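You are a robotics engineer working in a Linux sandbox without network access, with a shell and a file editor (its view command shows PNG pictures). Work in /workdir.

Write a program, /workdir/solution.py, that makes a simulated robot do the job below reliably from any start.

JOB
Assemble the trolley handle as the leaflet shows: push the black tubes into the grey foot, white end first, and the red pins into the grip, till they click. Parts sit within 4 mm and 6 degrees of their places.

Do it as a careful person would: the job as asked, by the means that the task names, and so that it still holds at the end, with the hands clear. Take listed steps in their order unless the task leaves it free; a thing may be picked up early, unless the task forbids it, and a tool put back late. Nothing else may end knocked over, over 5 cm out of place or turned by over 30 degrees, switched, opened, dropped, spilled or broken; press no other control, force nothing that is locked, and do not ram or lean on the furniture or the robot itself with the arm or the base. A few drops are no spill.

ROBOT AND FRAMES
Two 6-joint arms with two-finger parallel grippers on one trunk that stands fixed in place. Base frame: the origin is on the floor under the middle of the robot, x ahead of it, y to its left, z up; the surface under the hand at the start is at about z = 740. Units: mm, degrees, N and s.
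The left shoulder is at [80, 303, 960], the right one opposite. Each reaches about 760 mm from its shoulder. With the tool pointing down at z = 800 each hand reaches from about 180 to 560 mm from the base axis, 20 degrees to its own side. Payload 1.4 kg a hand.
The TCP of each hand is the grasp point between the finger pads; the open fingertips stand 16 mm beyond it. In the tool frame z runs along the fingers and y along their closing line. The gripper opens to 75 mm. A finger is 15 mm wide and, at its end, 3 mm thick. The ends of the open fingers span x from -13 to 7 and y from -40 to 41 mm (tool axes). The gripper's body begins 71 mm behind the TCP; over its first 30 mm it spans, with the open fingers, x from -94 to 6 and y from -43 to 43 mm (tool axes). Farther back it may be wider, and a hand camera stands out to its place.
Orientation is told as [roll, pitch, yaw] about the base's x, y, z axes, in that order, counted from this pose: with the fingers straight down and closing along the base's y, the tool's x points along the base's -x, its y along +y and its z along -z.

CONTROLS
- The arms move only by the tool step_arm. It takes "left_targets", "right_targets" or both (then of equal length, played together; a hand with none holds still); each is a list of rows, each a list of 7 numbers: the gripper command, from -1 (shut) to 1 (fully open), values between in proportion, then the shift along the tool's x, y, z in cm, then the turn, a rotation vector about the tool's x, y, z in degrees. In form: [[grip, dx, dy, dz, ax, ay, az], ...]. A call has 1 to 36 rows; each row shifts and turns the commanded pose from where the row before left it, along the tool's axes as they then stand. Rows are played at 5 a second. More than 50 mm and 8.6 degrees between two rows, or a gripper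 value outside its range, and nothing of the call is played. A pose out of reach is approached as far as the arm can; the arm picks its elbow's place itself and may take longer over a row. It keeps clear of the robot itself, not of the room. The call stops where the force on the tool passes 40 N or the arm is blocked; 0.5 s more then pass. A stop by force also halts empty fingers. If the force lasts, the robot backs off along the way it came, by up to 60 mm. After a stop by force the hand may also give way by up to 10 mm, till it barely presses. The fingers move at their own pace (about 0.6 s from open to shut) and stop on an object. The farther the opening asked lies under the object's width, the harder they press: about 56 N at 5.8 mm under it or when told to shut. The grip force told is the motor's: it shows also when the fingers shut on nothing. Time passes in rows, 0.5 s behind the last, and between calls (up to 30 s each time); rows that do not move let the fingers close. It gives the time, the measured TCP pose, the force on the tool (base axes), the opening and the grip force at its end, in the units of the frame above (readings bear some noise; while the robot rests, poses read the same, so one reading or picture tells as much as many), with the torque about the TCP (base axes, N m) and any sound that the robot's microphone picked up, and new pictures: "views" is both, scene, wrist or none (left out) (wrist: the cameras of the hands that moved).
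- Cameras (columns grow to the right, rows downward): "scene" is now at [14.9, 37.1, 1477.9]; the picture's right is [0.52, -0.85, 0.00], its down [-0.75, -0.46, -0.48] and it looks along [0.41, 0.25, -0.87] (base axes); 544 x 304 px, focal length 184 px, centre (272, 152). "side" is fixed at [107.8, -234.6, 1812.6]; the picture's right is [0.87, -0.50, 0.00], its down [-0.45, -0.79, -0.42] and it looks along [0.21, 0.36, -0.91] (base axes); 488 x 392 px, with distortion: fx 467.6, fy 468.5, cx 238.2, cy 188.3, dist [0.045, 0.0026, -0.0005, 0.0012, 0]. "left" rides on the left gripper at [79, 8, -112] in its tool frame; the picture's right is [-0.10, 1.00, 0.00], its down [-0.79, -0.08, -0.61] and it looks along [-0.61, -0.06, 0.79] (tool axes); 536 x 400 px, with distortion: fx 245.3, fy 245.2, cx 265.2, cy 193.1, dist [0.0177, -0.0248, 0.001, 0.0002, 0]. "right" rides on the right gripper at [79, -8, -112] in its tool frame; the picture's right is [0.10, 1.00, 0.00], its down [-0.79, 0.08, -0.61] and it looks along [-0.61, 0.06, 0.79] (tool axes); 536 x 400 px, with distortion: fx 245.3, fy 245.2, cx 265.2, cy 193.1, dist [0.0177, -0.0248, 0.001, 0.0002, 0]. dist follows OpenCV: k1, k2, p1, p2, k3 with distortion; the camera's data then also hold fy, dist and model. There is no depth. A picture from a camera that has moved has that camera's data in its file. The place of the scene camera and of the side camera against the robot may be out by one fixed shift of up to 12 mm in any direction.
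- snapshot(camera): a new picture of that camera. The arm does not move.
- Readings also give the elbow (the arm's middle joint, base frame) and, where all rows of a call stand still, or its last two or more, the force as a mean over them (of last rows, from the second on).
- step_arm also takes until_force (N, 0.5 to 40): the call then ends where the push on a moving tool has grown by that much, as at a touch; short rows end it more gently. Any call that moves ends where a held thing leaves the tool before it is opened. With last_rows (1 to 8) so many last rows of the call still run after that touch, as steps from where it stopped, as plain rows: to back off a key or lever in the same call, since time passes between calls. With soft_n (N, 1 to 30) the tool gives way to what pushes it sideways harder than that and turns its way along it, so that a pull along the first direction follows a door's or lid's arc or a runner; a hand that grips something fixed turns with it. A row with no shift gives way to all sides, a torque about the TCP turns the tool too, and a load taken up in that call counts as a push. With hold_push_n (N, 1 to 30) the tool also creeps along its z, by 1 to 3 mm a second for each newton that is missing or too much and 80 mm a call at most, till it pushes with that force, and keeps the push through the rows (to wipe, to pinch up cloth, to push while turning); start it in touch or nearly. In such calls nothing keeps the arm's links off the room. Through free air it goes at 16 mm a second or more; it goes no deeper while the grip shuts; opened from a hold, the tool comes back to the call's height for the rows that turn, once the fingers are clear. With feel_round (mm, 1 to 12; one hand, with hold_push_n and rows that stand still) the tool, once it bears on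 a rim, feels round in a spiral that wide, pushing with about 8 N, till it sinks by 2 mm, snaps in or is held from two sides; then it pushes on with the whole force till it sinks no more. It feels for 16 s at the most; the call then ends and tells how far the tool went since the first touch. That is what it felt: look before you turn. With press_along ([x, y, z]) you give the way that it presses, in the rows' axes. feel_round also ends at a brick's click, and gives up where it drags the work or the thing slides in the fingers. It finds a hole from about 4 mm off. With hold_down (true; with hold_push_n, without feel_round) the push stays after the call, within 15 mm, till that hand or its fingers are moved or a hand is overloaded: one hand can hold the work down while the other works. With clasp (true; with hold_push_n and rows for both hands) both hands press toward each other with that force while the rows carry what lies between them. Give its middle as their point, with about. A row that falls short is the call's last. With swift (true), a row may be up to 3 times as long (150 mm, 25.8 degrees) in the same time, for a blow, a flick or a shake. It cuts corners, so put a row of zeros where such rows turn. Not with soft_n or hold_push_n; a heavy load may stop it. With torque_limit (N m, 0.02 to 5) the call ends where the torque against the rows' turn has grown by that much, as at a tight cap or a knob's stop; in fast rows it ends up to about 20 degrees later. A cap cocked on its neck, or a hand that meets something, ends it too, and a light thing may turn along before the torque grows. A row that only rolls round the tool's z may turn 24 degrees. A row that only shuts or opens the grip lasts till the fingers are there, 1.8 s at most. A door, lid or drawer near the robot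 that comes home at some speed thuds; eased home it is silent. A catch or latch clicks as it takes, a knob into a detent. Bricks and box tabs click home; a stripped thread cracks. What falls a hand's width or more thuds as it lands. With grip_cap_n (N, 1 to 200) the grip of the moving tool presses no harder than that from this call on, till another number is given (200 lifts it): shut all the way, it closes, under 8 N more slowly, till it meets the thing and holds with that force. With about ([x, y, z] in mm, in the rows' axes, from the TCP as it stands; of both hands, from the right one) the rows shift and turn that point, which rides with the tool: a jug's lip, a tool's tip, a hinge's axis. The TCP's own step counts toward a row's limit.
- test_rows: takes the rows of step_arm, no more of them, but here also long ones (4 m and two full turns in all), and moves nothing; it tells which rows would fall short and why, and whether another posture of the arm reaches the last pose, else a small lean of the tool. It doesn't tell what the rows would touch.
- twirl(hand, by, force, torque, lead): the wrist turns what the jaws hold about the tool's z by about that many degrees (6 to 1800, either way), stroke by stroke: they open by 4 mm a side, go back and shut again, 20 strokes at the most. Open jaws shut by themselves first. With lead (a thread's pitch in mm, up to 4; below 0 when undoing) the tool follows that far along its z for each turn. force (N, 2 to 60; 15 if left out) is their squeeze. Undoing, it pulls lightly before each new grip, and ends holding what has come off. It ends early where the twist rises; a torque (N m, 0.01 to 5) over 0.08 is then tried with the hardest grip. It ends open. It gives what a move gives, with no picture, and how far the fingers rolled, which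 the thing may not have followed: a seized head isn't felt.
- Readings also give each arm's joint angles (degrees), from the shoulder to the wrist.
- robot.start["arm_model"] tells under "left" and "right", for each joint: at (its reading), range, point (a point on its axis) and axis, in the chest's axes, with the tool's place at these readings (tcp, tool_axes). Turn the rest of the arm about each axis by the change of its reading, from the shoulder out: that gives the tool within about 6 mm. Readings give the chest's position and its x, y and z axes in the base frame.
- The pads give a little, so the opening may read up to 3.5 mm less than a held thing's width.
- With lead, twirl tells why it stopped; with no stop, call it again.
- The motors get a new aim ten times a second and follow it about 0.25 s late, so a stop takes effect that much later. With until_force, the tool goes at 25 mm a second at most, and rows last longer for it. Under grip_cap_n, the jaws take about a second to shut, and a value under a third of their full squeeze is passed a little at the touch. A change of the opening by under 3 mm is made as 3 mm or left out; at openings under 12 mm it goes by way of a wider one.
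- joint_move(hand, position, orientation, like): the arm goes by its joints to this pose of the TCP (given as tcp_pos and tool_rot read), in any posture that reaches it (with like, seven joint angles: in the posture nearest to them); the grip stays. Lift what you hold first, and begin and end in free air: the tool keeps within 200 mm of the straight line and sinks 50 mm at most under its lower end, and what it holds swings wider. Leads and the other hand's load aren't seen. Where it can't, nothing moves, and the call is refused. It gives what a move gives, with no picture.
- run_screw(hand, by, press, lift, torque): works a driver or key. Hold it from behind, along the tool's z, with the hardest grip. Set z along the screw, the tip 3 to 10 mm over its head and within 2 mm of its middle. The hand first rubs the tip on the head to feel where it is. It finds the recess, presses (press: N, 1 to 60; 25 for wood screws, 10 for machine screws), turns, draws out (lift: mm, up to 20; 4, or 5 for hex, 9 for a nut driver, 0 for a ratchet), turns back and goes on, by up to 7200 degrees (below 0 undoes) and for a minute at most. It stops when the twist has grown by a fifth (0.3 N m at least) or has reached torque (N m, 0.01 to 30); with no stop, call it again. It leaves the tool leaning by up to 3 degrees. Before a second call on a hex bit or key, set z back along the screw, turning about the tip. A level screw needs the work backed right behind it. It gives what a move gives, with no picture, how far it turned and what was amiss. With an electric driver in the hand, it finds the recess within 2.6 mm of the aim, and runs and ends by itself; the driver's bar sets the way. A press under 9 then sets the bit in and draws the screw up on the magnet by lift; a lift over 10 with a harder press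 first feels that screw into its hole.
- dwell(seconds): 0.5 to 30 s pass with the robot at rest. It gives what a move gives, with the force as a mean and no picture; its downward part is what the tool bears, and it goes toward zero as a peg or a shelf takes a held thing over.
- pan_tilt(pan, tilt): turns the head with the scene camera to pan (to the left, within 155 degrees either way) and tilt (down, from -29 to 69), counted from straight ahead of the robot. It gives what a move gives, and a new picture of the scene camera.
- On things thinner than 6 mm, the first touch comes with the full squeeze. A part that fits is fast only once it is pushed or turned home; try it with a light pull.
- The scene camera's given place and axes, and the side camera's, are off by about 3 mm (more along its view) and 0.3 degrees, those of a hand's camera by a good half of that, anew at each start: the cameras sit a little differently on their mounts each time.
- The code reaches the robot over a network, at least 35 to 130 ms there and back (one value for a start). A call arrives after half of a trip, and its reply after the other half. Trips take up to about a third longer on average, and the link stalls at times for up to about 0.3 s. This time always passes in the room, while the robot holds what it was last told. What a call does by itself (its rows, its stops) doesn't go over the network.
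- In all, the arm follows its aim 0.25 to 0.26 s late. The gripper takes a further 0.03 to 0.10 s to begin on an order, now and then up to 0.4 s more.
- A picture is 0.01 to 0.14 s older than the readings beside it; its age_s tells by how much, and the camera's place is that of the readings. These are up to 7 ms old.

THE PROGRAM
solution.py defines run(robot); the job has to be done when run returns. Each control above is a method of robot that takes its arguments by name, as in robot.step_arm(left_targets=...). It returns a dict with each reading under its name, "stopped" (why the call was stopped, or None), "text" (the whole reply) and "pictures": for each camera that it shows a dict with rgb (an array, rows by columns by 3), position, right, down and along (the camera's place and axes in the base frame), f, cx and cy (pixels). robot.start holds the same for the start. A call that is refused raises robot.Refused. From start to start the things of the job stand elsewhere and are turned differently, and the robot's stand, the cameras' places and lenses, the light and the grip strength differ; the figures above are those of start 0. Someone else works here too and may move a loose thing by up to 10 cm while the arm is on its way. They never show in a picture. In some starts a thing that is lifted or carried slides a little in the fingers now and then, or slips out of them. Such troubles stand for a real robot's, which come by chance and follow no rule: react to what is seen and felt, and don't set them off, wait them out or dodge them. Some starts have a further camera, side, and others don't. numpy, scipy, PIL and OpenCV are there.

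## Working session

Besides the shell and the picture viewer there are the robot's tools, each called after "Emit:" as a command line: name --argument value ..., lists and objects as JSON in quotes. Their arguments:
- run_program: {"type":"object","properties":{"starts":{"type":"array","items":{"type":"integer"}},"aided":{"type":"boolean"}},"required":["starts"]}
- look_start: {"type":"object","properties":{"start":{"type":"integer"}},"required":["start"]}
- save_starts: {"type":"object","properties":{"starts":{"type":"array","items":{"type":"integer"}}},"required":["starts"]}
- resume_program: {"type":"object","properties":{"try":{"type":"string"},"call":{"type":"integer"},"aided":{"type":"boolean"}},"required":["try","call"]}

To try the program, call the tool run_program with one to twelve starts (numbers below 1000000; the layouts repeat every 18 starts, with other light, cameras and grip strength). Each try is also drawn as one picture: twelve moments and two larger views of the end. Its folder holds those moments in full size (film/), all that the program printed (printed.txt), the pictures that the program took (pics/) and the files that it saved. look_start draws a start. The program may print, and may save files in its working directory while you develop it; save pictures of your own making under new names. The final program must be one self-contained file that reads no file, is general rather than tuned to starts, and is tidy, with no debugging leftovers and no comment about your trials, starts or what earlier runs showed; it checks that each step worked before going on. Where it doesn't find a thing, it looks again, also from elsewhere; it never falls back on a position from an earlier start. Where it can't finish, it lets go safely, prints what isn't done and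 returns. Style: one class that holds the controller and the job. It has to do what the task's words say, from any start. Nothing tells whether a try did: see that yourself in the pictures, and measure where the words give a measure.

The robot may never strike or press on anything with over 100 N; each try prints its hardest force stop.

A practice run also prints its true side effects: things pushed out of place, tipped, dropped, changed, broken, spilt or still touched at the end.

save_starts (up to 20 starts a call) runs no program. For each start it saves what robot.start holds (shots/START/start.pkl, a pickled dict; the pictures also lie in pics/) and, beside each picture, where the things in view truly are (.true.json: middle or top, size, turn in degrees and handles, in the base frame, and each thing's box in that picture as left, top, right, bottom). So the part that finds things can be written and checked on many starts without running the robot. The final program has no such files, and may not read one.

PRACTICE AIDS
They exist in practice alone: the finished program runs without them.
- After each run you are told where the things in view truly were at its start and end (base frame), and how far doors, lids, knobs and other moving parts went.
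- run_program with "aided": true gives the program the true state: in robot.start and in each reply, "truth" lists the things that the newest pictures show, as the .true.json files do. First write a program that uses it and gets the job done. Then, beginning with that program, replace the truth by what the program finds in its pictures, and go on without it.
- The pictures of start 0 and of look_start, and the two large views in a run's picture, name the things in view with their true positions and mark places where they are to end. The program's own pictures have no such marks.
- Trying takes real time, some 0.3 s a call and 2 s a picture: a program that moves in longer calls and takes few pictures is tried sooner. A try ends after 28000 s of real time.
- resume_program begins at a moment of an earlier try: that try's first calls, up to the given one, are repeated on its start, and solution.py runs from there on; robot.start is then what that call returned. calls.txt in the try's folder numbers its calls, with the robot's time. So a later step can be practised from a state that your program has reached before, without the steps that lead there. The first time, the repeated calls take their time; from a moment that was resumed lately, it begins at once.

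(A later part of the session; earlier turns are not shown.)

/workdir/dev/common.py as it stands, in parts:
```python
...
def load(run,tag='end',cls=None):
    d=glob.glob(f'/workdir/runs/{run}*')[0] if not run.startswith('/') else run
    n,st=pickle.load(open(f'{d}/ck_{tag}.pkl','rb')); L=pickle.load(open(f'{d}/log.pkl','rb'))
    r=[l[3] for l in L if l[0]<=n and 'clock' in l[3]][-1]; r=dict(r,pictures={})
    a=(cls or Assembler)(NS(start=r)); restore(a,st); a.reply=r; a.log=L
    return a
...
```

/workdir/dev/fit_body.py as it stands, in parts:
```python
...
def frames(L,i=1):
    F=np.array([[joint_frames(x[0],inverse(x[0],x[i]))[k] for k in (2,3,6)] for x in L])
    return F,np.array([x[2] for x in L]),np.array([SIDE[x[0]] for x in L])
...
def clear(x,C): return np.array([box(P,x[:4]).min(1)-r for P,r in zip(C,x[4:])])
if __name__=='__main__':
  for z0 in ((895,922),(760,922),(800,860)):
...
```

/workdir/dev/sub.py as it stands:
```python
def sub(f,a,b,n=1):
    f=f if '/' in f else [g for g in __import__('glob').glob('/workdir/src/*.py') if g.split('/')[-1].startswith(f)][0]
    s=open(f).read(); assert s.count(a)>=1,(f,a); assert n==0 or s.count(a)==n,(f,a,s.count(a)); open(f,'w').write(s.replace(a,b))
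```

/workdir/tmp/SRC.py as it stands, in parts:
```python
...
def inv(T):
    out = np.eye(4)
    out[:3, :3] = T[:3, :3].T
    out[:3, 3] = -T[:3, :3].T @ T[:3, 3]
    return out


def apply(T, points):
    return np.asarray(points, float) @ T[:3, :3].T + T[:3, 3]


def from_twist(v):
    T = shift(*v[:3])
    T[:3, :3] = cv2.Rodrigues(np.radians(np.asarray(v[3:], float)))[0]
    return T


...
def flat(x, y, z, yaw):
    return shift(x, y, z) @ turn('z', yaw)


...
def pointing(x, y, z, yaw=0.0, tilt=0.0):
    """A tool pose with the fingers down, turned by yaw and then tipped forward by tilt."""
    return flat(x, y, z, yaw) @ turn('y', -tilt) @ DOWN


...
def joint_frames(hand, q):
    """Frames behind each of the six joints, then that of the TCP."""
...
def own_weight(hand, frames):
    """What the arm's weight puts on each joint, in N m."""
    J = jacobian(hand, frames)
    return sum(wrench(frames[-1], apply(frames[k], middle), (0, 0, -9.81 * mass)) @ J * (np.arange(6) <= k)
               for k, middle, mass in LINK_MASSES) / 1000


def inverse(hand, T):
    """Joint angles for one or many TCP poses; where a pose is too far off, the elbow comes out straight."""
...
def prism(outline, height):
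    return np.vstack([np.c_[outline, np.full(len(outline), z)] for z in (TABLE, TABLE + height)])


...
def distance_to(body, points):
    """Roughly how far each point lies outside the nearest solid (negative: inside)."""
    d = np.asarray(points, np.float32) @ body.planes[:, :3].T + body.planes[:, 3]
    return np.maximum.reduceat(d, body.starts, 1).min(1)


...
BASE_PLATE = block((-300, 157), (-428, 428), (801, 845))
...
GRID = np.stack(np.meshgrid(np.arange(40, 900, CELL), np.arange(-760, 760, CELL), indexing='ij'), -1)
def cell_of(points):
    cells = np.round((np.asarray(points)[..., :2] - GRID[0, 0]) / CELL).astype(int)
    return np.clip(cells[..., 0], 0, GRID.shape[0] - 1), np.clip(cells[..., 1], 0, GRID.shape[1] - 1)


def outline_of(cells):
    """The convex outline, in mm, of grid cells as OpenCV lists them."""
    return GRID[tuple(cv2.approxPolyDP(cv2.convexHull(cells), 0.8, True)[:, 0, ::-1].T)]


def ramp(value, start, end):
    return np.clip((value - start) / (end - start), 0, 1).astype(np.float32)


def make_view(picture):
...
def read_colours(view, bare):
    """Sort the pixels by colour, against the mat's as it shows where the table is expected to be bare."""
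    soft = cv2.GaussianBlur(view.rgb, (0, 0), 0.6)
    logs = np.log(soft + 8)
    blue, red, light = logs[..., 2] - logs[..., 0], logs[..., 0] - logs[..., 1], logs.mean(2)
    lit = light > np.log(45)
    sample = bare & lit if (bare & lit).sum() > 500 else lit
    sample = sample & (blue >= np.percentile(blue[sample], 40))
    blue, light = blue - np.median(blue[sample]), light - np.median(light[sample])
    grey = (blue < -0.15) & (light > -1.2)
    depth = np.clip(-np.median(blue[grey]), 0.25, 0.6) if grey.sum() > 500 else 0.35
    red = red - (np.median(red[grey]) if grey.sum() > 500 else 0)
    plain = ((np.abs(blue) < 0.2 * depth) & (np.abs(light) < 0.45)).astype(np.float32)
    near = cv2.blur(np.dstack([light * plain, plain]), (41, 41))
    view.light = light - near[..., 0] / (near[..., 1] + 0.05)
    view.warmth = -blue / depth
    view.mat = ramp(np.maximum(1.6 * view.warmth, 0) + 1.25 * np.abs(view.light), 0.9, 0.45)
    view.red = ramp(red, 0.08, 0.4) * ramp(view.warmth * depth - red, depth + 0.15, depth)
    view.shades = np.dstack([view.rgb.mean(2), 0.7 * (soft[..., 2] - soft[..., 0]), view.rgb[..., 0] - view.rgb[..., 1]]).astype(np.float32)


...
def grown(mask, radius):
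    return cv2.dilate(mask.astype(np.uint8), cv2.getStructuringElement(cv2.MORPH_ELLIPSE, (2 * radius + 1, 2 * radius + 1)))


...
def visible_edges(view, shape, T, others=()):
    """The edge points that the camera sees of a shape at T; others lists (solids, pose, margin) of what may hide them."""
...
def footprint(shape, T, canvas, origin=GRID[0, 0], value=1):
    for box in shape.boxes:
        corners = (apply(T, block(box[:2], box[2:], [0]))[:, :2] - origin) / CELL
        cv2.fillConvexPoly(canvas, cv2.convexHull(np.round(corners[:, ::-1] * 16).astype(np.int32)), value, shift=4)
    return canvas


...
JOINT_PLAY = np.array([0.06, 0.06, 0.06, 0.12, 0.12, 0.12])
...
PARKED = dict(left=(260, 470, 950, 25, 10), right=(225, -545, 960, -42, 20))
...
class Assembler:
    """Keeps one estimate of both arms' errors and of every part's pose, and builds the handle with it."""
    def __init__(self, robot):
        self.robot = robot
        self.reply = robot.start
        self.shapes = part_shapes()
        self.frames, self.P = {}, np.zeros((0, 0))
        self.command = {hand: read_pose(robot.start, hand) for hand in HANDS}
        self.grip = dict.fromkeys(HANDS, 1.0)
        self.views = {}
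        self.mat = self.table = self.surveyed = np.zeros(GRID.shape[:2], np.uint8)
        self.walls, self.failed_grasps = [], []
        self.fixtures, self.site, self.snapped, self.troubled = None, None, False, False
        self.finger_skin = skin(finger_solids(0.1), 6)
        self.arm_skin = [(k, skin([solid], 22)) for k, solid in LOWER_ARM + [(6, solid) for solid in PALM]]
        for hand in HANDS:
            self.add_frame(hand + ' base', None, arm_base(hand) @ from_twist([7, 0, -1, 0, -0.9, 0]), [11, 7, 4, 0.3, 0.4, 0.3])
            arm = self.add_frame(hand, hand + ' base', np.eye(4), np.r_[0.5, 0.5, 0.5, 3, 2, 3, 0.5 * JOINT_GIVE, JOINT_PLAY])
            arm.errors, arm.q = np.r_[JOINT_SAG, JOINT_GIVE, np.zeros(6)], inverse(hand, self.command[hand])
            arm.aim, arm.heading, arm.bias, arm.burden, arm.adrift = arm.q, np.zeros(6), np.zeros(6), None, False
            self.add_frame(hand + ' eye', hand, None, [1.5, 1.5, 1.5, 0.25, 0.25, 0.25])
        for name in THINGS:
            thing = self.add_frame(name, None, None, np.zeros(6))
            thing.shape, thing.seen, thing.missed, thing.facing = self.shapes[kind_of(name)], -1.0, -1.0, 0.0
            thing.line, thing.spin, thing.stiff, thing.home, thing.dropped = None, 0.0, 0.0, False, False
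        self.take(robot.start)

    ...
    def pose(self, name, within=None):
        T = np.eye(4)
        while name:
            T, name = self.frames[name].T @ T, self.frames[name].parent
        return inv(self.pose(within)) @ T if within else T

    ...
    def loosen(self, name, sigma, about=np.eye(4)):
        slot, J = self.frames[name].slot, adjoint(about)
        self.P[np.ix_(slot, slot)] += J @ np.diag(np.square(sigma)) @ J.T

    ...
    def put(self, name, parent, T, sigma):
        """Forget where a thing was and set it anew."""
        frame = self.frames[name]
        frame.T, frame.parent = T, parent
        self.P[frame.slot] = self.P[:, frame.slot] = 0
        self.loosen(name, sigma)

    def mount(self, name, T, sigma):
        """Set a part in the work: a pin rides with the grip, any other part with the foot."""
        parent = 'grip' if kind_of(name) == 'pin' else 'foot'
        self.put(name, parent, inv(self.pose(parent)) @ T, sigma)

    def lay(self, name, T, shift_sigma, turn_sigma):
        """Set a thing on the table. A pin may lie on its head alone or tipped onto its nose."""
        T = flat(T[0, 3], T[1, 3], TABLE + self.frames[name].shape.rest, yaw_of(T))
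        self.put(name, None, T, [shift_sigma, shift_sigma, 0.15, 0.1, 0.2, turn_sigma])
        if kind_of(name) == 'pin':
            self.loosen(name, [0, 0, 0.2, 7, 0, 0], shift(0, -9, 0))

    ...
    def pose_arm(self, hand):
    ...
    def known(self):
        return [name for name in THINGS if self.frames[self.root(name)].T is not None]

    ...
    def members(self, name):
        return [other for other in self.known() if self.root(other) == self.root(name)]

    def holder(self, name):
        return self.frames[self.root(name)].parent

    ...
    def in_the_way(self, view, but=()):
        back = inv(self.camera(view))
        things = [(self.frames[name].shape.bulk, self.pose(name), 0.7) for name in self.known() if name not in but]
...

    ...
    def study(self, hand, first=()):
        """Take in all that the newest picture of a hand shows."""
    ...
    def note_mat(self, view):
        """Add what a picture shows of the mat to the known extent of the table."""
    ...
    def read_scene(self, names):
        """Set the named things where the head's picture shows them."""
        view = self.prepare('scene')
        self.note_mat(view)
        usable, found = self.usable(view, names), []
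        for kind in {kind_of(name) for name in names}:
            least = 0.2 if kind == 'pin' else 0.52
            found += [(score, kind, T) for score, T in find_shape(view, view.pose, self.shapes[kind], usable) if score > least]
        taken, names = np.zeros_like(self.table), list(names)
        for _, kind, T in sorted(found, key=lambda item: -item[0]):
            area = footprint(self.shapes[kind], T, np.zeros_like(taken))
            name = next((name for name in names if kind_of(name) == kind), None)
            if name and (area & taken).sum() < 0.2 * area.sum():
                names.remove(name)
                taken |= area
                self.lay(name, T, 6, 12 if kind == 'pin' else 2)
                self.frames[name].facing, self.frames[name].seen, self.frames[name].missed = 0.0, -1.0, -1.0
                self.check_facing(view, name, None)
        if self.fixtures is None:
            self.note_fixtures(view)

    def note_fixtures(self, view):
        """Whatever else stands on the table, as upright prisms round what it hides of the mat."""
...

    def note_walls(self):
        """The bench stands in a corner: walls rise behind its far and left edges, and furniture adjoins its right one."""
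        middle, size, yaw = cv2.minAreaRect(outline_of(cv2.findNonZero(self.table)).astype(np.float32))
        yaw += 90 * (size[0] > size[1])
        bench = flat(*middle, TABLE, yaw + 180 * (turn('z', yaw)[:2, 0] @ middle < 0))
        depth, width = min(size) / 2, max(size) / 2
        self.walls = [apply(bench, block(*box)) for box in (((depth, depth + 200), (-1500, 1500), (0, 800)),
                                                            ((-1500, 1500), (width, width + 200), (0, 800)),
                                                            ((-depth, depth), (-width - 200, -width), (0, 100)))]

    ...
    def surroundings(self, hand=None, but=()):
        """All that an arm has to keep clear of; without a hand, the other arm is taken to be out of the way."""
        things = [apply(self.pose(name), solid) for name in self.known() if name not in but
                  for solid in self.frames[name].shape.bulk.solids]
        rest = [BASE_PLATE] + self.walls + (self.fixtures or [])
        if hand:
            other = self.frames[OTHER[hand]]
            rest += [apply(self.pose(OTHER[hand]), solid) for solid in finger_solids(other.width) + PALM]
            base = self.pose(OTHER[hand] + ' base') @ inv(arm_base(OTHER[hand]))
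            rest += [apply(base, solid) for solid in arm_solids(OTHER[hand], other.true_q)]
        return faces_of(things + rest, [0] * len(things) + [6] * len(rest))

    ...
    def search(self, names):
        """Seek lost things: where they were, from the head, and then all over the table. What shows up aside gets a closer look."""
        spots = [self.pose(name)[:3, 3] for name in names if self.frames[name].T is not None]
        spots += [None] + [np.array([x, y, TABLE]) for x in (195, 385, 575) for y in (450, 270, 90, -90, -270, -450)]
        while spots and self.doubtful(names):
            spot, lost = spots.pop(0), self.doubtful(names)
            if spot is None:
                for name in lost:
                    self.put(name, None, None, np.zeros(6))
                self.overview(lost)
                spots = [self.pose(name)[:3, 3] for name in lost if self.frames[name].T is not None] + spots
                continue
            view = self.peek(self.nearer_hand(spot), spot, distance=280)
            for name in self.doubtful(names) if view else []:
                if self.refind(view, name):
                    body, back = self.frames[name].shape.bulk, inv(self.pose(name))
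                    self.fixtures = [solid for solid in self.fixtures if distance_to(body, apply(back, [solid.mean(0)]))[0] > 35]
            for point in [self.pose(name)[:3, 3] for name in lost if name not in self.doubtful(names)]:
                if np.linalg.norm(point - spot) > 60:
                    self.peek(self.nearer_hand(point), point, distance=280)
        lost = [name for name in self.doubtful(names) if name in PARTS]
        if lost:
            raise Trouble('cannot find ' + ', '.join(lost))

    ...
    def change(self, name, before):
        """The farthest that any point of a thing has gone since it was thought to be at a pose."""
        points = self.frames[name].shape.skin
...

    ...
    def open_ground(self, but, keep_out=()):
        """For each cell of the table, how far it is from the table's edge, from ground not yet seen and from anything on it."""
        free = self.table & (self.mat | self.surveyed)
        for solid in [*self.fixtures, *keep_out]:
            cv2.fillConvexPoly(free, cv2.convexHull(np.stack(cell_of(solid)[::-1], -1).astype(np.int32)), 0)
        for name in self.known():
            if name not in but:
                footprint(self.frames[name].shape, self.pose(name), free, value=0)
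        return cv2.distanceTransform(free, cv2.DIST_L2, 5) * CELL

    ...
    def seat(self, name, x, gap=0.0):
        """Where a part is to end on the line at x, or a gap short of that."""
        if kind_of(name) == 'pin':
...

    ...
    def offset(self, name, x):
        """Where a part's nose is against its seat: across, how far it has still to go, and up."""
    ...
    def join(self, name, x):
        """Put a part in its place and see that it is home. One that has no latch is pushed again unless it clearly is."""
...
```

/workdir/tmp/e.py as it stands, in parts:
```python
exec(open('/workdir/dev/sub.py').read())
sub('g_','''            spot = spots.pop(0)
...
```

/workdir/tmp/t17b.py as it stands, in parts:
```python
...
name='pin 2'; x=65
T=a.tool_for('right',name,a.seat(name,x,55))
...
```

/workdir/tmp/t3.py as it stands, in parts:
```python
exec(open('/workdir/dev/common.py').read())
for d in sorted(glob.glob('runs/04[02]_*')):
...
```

```bash
cd /workdir && cat > tmp/t18.py <<'E'
exec(open('/workdir/dev/common.py').read())
w=lambda *a: sys.stdout.write(' '.join(map(str,a))+'\n')
tiles=[]
for run in sys.argv[1:]:
    a=load(run,'survey')
    im=np.zeros(a.table.shape+(3,),np.uint8); im[a.table>0]=(0,0,160); im[(a.table>0)&a.surveyed]=(0,140,200); im[a.mat>0]=(200,160,120)
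    for s in a.fixtures: cv2.polylines(im,[cv2.convexHull(np.stack(cell_of(s)[::-1],-1).astype(np.int32))],True,(0,255,0),1)
    for n in a.known():
        m=footprint(a.frames[n].shape,a.pose(n),np.zeros_like(a.table)); im[m>0]=(30,30,30)
    im=np.ascontiguousarray(im[::-1,::-1]); cv2.putText(im,run,(4,14),0,0.5,(255,255,255)); tiles.append(im)
    w(run,[(s.mean(0)[:2].round().tolist(),round(np.ptp(s[:,2]))) for s in a.fixtures])
while len(tiles)%3: tiles.append(tiles[0]*0)
cv2.imwrite('/workdir/tmp/maps.png',np.vstack([np.hstack(tiles[i:i+3]) for i in range(0,len(tiles),3)]))
E
ls -d runs/04[2345]_*; python3 tmp/t18.py 049_start215 049_start217 043_start180 043_start181 043_start183 043_start189 042_start125 042_start53 042_start143 2>&1 | tail -12
```

```text
runs/042_start100
runs/042_start123
runs/042_start125
runs/042_start143
runs/042_start154
runs/042_start23
runs/042_start25
runs/042_start28
runs/042_start33
runs/042_start35
runs/042_start46
runs/042_start53
runs/043_start100
runs/043_start180
runs/043_start181
runs/043_start182
runs/043_start183
runs/043_start184
runs/043_start186
runs/043_start188
runs/043_start189
runs/043_start191
runs/043_start192
runs/043_start193
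runs/044_start100
runs/045_start181
049_start215 [([725.0, -243.0], 270)]
049_start217 [([869.0, -392.0], 70), ([853.0, 681.0], 70), ([756.0, 286.0], 270)]
043_start180 [([821.0, 629.0], 70), ([722.0, 116.0], 270)]
043_start181 [([863.0, 672.0], 70), ([748.0, 292.0], 270)]
043_start183 [([856.0, 563.0], 70), ([772.0, 111.0], 270)]
043_start189 [([890.0, -442.0], 70), ([882.0, 611.0], 70), ([784.0, -1.0], 270)]
042_start125 [([697.0, -278.0], 270)]
042_start53 [([701.0, -269.0], 270)]
042_start143 [([728.0, -269.0], 270)]
```

View /workdir/tmp/maps.png

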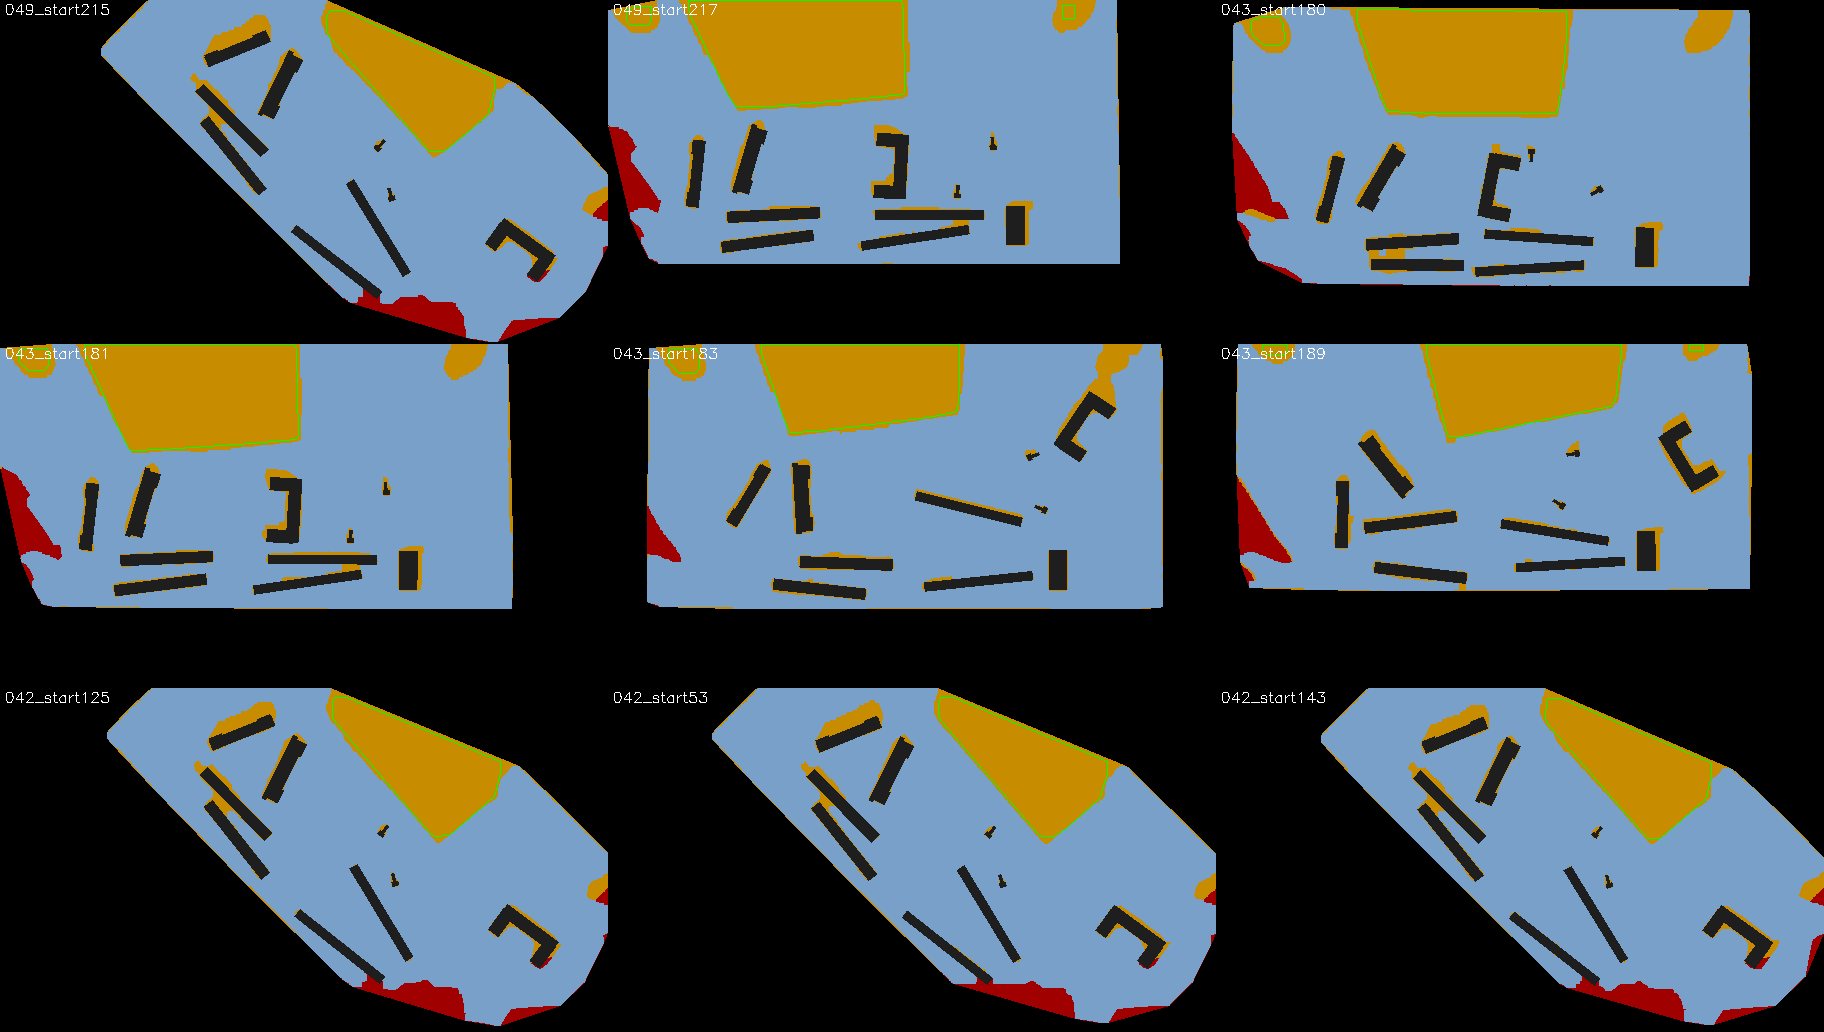

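```bash
cd /workdir && grep -n "def look" -A 8 src/f_move.py; grep -n "def read_pose" -A 6 src/*.py; grep -n "pin" src/b_shapes.py; grep -n "BASE_PLATE =" src/*.py; cat > tmp/t19.py <<'E'
exec(open('/workdir/dev/common.py').read())
import json
w=lambda *a: sys.stdout.write(' '.join(map(str,a))+'\n')
def build():
    a=load('049_start217','end'); a.fixtures=[]
    a.put('foot',None,flat(446,317,753,-7.7),[1,1,.2,.1,.1,.3]); a.site=a.pose('foot')
    for n,x in (('outer 1',-65),('outer 2',65),('bezel',0),('inner 1',-65),('inner 2',65),('grip',0),('pin 2',65)):
        a.frames[n].line=x; a.frames[n].spin=40; a.frames[n].dropped=False
        a.mount(n,a.seat(n,x,7.5*(n=='pin 2')),[.3,4,.3,.15,.3,.15] if n=='pin 2' else [.3,1,.3,.1,.1,.2])
    a.lay('pin 1',flat(443,-298,0,52),3,10)
    a.frames['left'].q=inverse('left',pointing(*PARKED['left'])); a.pose_arm('left')
    return a
def feed(a,f):
    p=json.load(open(f'/workdir/runs/048_start217/pics/{f}.json')); p['rgb']=cv2.imread(f'/workdir/runs/048_start217/pics/{f}.png')[...,::-1].copy()
    read=make_view(p).pose@inv(a.frames['right eye'].T); arm=a.frames['right']
    arm.q=inverse('right',read); arm.width=0; arm.load=own_weight('right',joint_frames('right',arm.q)); arm.errors[12:]=0
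    s=arm.slot[12:]; a.P[s]=0; a.P[:,s]=0; a.P[s,s]=0.3**2; a.pose_arm('right')
    a.reply=dict(a.reply,pictures={'right':p},clock=a.reply['clock']+1)
if __name__=='__main__':
    a=build(); tiles=[]
    ofit=Assembler.fit
    def fit(s,view,name,*r):
        f=ofit(s,view,name,*r)
        if f and name in('pin 2','grip'): w('   ',name,'seen %.0f agree %.2f support %.2f'%(f.seen,f.agreement,f.support))
        return f
    Assembler.fit=fit
    for f in ('801_right','803_right','806_right','810_right','812_right','815_right','819_right','873_right'):
        feed(a,f); w(f); v=a.study('right',a.members('foot')); w('    off',a.offset('pin 2',65))
        e=visible_edges(v,a.frames['pin 2'].shape,a.pose('pin 2','right eye'),a.in_the_way(v,['pin 2']))
        c=e.pixel.mean(0).astype(int); Z=6; sl=np.s_[c[1]-30:c[1]+30,c[0]-30:c[0]+30]
        im=cv2.resize(v.rgb[sl].astype(np.uint8)[...,::-1],None,fx=Z,fy=Z,interpolation=cv2.INTER_NEAREST)
        rd=cv2.resize((v.red[sl]*255).astype(np.uint8),None,fx=Z,fy=Z,interpolation=cv2.INTER_NEAREST)
        for p,b in zip(e.pixel,e.border): cv2.circle(im,tuple(((p-c+30.5)*Z).astype(int)),2,(0,255,0) if b else (255,255,0),-1)
        cv2.putText(im,f,(4,14),0,.5,(255,255,255)); tiles.append(np.vstack([im,np.dstack([rd]*3)[::2]]))
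    cv2.imwrite('/workdir/tmp/pin.png',np.vstack([np.hstack(tiles[:4]),np.hstack(tiles[4:])]))
E
python3 tmp/t19.py
```

```text
104:    def look(self, hand, first=()):
105-        self.step({hand: [[self.grip[hand]] + [0.0] * 6]}, views='wrist')
106-        return self.study(hand, first)
107-
108-    # ---- keeping clear
109-
110-    def load_of(self, hand):
111-        return [name for name in self.known() if self.holder(name) == hand]
112-
src/a_geo.py:177:def read_pose(reply, hand):
src/a_geo.py-178-    T = shift(*reply[hand + '_tcp_pos'])
src/a_geo.py-179-    T[:3, :3] = Rotation.from_euler('xyz', reply[hand + '_tool_rot'], degrees=True).as_matrix()
src/a_geo.py-180-    return T @ DOWN
5:# A pin's y runs from its head to its tip.
136:    pin = [turned((-15.5, 7.5), (-6, 7.5)), turned((-6, 3), (12.5, 3), (15.5, 1.7))]
145:        pin=make_shape(pin, (), [(-7.5, 7.5, -15.5, -6), (-3, 3, -6, 15)], 7.5, 'red', 1.2),
src/b_shapes.py:162:BASE_PLATE = block((-300, 157), (-428, 428), (801, 845))
801_right
    grip seen 374 agree 1.00 support 0.95
    pin 2 seen 79 agree 0.95 support 0.55
    off [0.  6.2 0.2]
803_right
    grip seen 443 agree 1.00 support 0.92
    pin 2 seen 82 agree 0.95 support 0.54
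    off [0.  6.4 0.2]
806_right
    grip seen 570 agree 0.93 support 0.91
    pin 2 seen 76 agree 0.92 support 0.59
    off [-0.   6.4  0.3]
810_right
    grip seen 389 agree 1.00 support 1.00
    pin 2 seen 80 agree 0.93 support 0.57
    off [-0.   6.4  0.3]
812_right
    grip seen 446 agree 1.00 support 0.92
    pin 2 seen 83 agree 0.90 support 0.56
    off [-0.   6.4  0.3]
815_right
    grip seen 517 agree 0.96 support 0.93
    pin 2 seen 76 agree 0.94 support 0.61
    off [-0.   6.4  0.3]
819_right
    grip seen 387 agree 1.00 support 0.97
    pin 2 seen 79 agree 0.98 support 0.59
    off [-0.   6.4  0.3]
873_right
    grip seen 386 agree 1.00 support 0.96
    pin 2 seen 79 agree 0.97 support 0.60
    off [-0.   6.4  0.3]
```

```bash
cd /workdir && cat > tmp/t20.py <<'E'
src=open('/workdir/tmp/t19.py').read().split("if __name__")[0].replace("arm.errors[12:]=0\n    s=arm.slot[12:]; a.P[s]=0; a.P[:,s]=0; a.P[s,s]=0.3**2; a.pose_arm('right')",
 "kept=np.exp(-np.linalg.norm(arm.q-q0)/20); s=arm.slot[12:]; arm.errors[12:]*=kept; a.P[s]*=kept; a.P[:,s]*=kept; a.P[s,s]+=(1-kept**2)*JOINT_PLAY**2; a.pose_arm('right')").replace("arm=a.frames['right']\n","arm=a.frames['right']; q0=arm.q\n")
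exec(src)
ofit=Assembler.fit; rec=[]
def fit(s,view,name,*r):
    f=ofit(s,view,name,*r)
    if name in('pin 2','grip'): rec.append('%s%.2f'%(name[0],f.agreement) if f else name[0]+'-')
    return f
Assembler.fit=fit
FS=('801_right','803_right','806_right','810_right','812_right','815_right','819_right','824_right')
def trial(tag,change):
    a=build(); change(a); out=[]
    for f in FS:
        if f[:3] in('806','815','824'): a.loosen('pin 2',[0,3,0,0,0,0])
        rec.clear(); feed(a,f); a.study('right',a.members('foot')); out.append('/'.join(rec))
    w(tag,*out,'off',a.offset('pin 2',65))
def mv(n,*t):
    def g(a): a.frames[n].T=a.frames[n].T@from_twist(t)
    return g
def tight(n,*t):
    def g(a):
        a.frames[n].T=a.frames[n].T@from_twist(t); s=a.frames[n].slot; a.P[s]*=0.1; a.P[:,s]*=0.1
    return g
trial('plain',lambda a:None)
for d in (-6,6,10): trial(f'depth {d}',mv('pin 2',0,d,0,0,0,0))
for d in (-3,-1.5,1.5,3): trial(f'grip y {d} tight',tight('grip',0,d,0,0,0,0))
for d in (-2,2): trial(f'grip x {d} tight',tight('grip',d,0,0,0,0,0))
for d in (-2,2): trial(f'grip yaw {d} tight',tight('grip',0,0,0,0,0,d))
E
timeout 550 python3 tmp/t20.py
```

```text
plain g1.00/p0.95 g1.00/p0.95 g0.94/p0.92 g1.00/p0.93 g1.00/p0.90 g0.97/p0.95 g1.00/p0.98 g1.00/p0.93 off [0.  6.5 0.3]
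depth -6 g1.00/p0.95 g1.00/p0.95 g0.94/p0.92 g1.00/p0.93 g1.00/p0.90 g0.97/p0.95 g1.00/p0.98 g1.00/p0.95 off [-0.   6.5  0.3]
depth 6 g0.96/p0.95 g1.00/p0.95 g0.94/p0.92 g1.00/p0.93 g1.00/p0.90 g0.97/p0.94 g1.00/p0.98 g1.00/p0.93 off [0.  6.5 0.3]
depth 10 g0.94/p0.95 g1.00/p0.95 g0.94/p0.92 g1.00/p0.93 g1.00/p0.90 g0.97/p0.97 g1.00/p0.98 g1.00/p0.93 off [0.1 6.4 0.3]
grip y -3 tight g0.70/p0.15 g0.59/p0.08 g0.62/p0.21 g0.62/p0.16 g0.55/p0.17 g0.67/p0.30 g0.66/p0.24 g0.59/p0.28 off [ 0.   7.5 -0. ]
grip y -1.5 tight g0.73/p0.23 g0.71/p0.23 g0.92/p0.89 g0.83/p0.61 g1.00/p0.85 g0.96/p0.95 g0.68/p0.76 g0.69/p0.73 off [-0.   7.4  0.4]
grip y 1.5 tight g1.00/p0.96 g1.00/p0.95 g0.93/p0.92 g1.00/p0.93 g1.00/p0.90 g0.96/p0.94 g1.00/p0.98 g1.00/p0.93 off [0.  6.5 0.5]
grip y 3 tight g1.00/p0.96 g1.00/p0.95 g0.93/p0.92 g1.00/p0.93 g1.00/p0.90 g0.96/p0.94 g1.00/p0.98 g1.00/p0.93 off [0.  6.5 0.5]
grip x -2 tight g1.00/p0.96 g1.00/p0.96 g0.93/p0.92 g1.00/p0.93 g1.00/p0.90 g0.97/p0.97 g1.00/p0.97 g1.00/p0.94 off [0.  6.6 0.3]
grip x 2 tight g1.00/p0.94 g1.00/p0.94 g0.92/p0.92 g0.99/p0.93 g1.00/p0.90 g0.96/p0.92 g1.00/p0.97 g1.00/p0.93 off [0.  6.5 0.7]
grip yaw -2 tight g0.66/p0.17 g0.59/p0.09 g0.84/p0.20 g0.73/p0.17 g0.57/p0.16 g0.85/p0.28 g0.66/p0.20 g0.69/p0.15 off [-0.   7.5 -0. ]
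grip yaw 2 tight g0.96/p0.95 g1.00/p0.95 g0.93/p0.98 g0.96/p0.93 g0.99/p0.92 g0.95/p1.00 g0.99/p1.00 g0.99/p0.95 off [ 0.   6.5 -0.2]
```

View /workdir/tmp/pin.png

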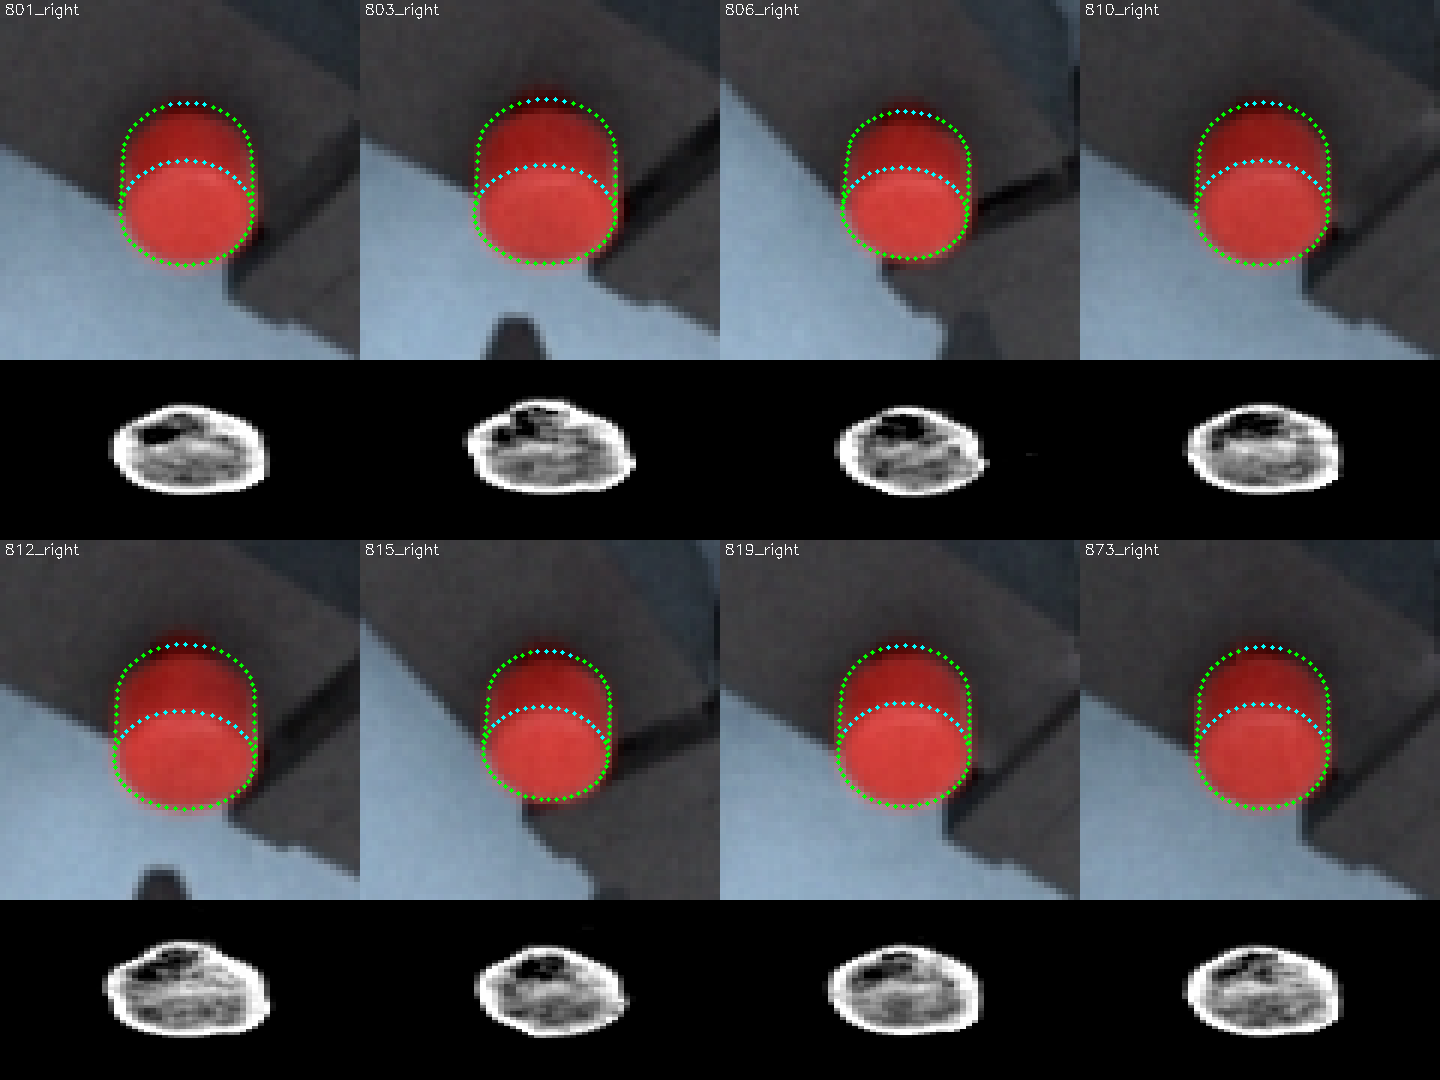

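```bash
cd /workdir && python3 - <<'E'
exec(open('dev/sub.py').read())
# red map
sub('c_',"ramp(view.warmth * depth - red, depth + 0.15, depth)","ramp(view.warmth * depth - 1.2 * red, depth + 0.15, depth)")
# gaps in the mat
sub('d_',"""        self.walls, self.failed_grasps = [], []
""","""        self.suspect = (GRID[..., 0] > 235).astype(np.uint8)
        self.walls, self.gaps, self.failed_grasps = [], [], []
""")
sub('e_',"""        if self.fixtures is None:
            self.note_fixtures(view)
""","""        if self.fixtures is None:
            self.note_fixtures(view)
        self.note_gaps()
""")
sub('e_',"""    def note_walls(self):
""","""    def note_gaps(self):
        \"\"\"Ground that has never shown as bare mat, away from the parts, may have a small thing standing on it.\"\"\"
        taken = np.zeros_like(self.table)
        for name in self.known():
            if not self.holder(name):
                footprint(self.frames[name].shape, self.pose(name), taken)
        self.suspect &= 1 - (self.mat | grown(taken, 14))
        blobs = cv2.morphologyEx(self.suspect & self.table, cv2.MORPH_OPEN, grown(np.pad([[1]], 6), 6))
        self.gaps = [prism(outline_of(blob), 70) for blob in cv2.findContours(blobs, cv2.RETR_EXTERNAL, cv2.CHAIN_APPROX_SIMPLE)[0]]

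    def note_walls(self):
""")
sub('g_',"""                    self.note_mat(view)
                return view
""","""                    self.note_mat(view)
                    self.note_gaps()
                return view
""")
sub('g_',"""distance_to(body, apply(back, [solid.mean(0)]))[0] > 35]
""","""distance_to(body, apply(back, [solid.mean(0)]))[0] > 35]
                    self.note_gaps()
""")
sub('g_',"for solid in [*self.fixtures, *keep_out]:","for solid in [*self.fixtures, *self.gaps, *keep_out]:")
sub('f_',"rest = [BASE_PLATE] + self.walls + (self.fixtures or [])","rest = [BASE_PLATE] + self.walls + self.gaps + (self.fixtures or [])")
E
cat > tmp/t18.py <<'E'
exec(open('/workdir/dev/common.py').read())
w=lambda *a: sys.stdout.write(' '.join(map(str,a))+'\n')
tiles=[]
for run in sys.argv[1:]:
    a=load(run,'survey')
    if not a.gaps: a.note_gaps()
    im=np.zeros(a.table.shape+(3,),np.uint8); im[a.table>0]=(0,0,160); im[(a.table>0)&a.surveyed]=(0,140,200); im[a.mat>0]=(200,160,120)
    for s in a.fixtures: cv2.polylines(im,[cv2.convexHull(np.stack(cell_of(s)[::-1],-1).astype(np.int32))],True,(0,255,0),2)
    for s in a.gaps: cv2.polylines(im,[cv2.convexHull(np.stack(cell_of(s)[::-1],-1).astype(np.int32))],True,(255,255,255),2)
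    for n in a.known():
        m=footprint(a.frames[n].shape,a.pose(n),np.zeros_like(a.table)); im[m>0]=(30,30,30)
    im=cv2.resize(im[::-1,::-1],None,fx=.62,fy=.62,interpolation=cv2.INTER_AREA); cv2.putText(im,run,(4,205),0,0.4,(255,255,255)); tiles.append(im)
while len(tiles)%5: tiles.append(tiles[0]*0)
cv2.imwrite('/workdir/tmp/maps.png',np.vstack([np.hstack(tiles[i:i+5]) for i in range(0,len(tiles),5)]))
E
python3 tmp/t18.py $(cd runs; ls -d 049_* 04[23]_* | while read d; do [ -f $d/ck_survey.pkl ] && echo $d; done) 2>&1 | tail -12; grep -n "def prism" -A 4 src/*.py
```

```text
src/b_shapes.py:47:def prism(outline, height):
src/b_shapes.py-48-    return np.vstack([np.c_[outline, np.full(len(outline), z)] for z in (TABLE, TABLE + height)])
src/b_shapes.py-49-
src/b_shapes.py-50-
src/b_shapes.py-51-def skin(solids, pitch):
```

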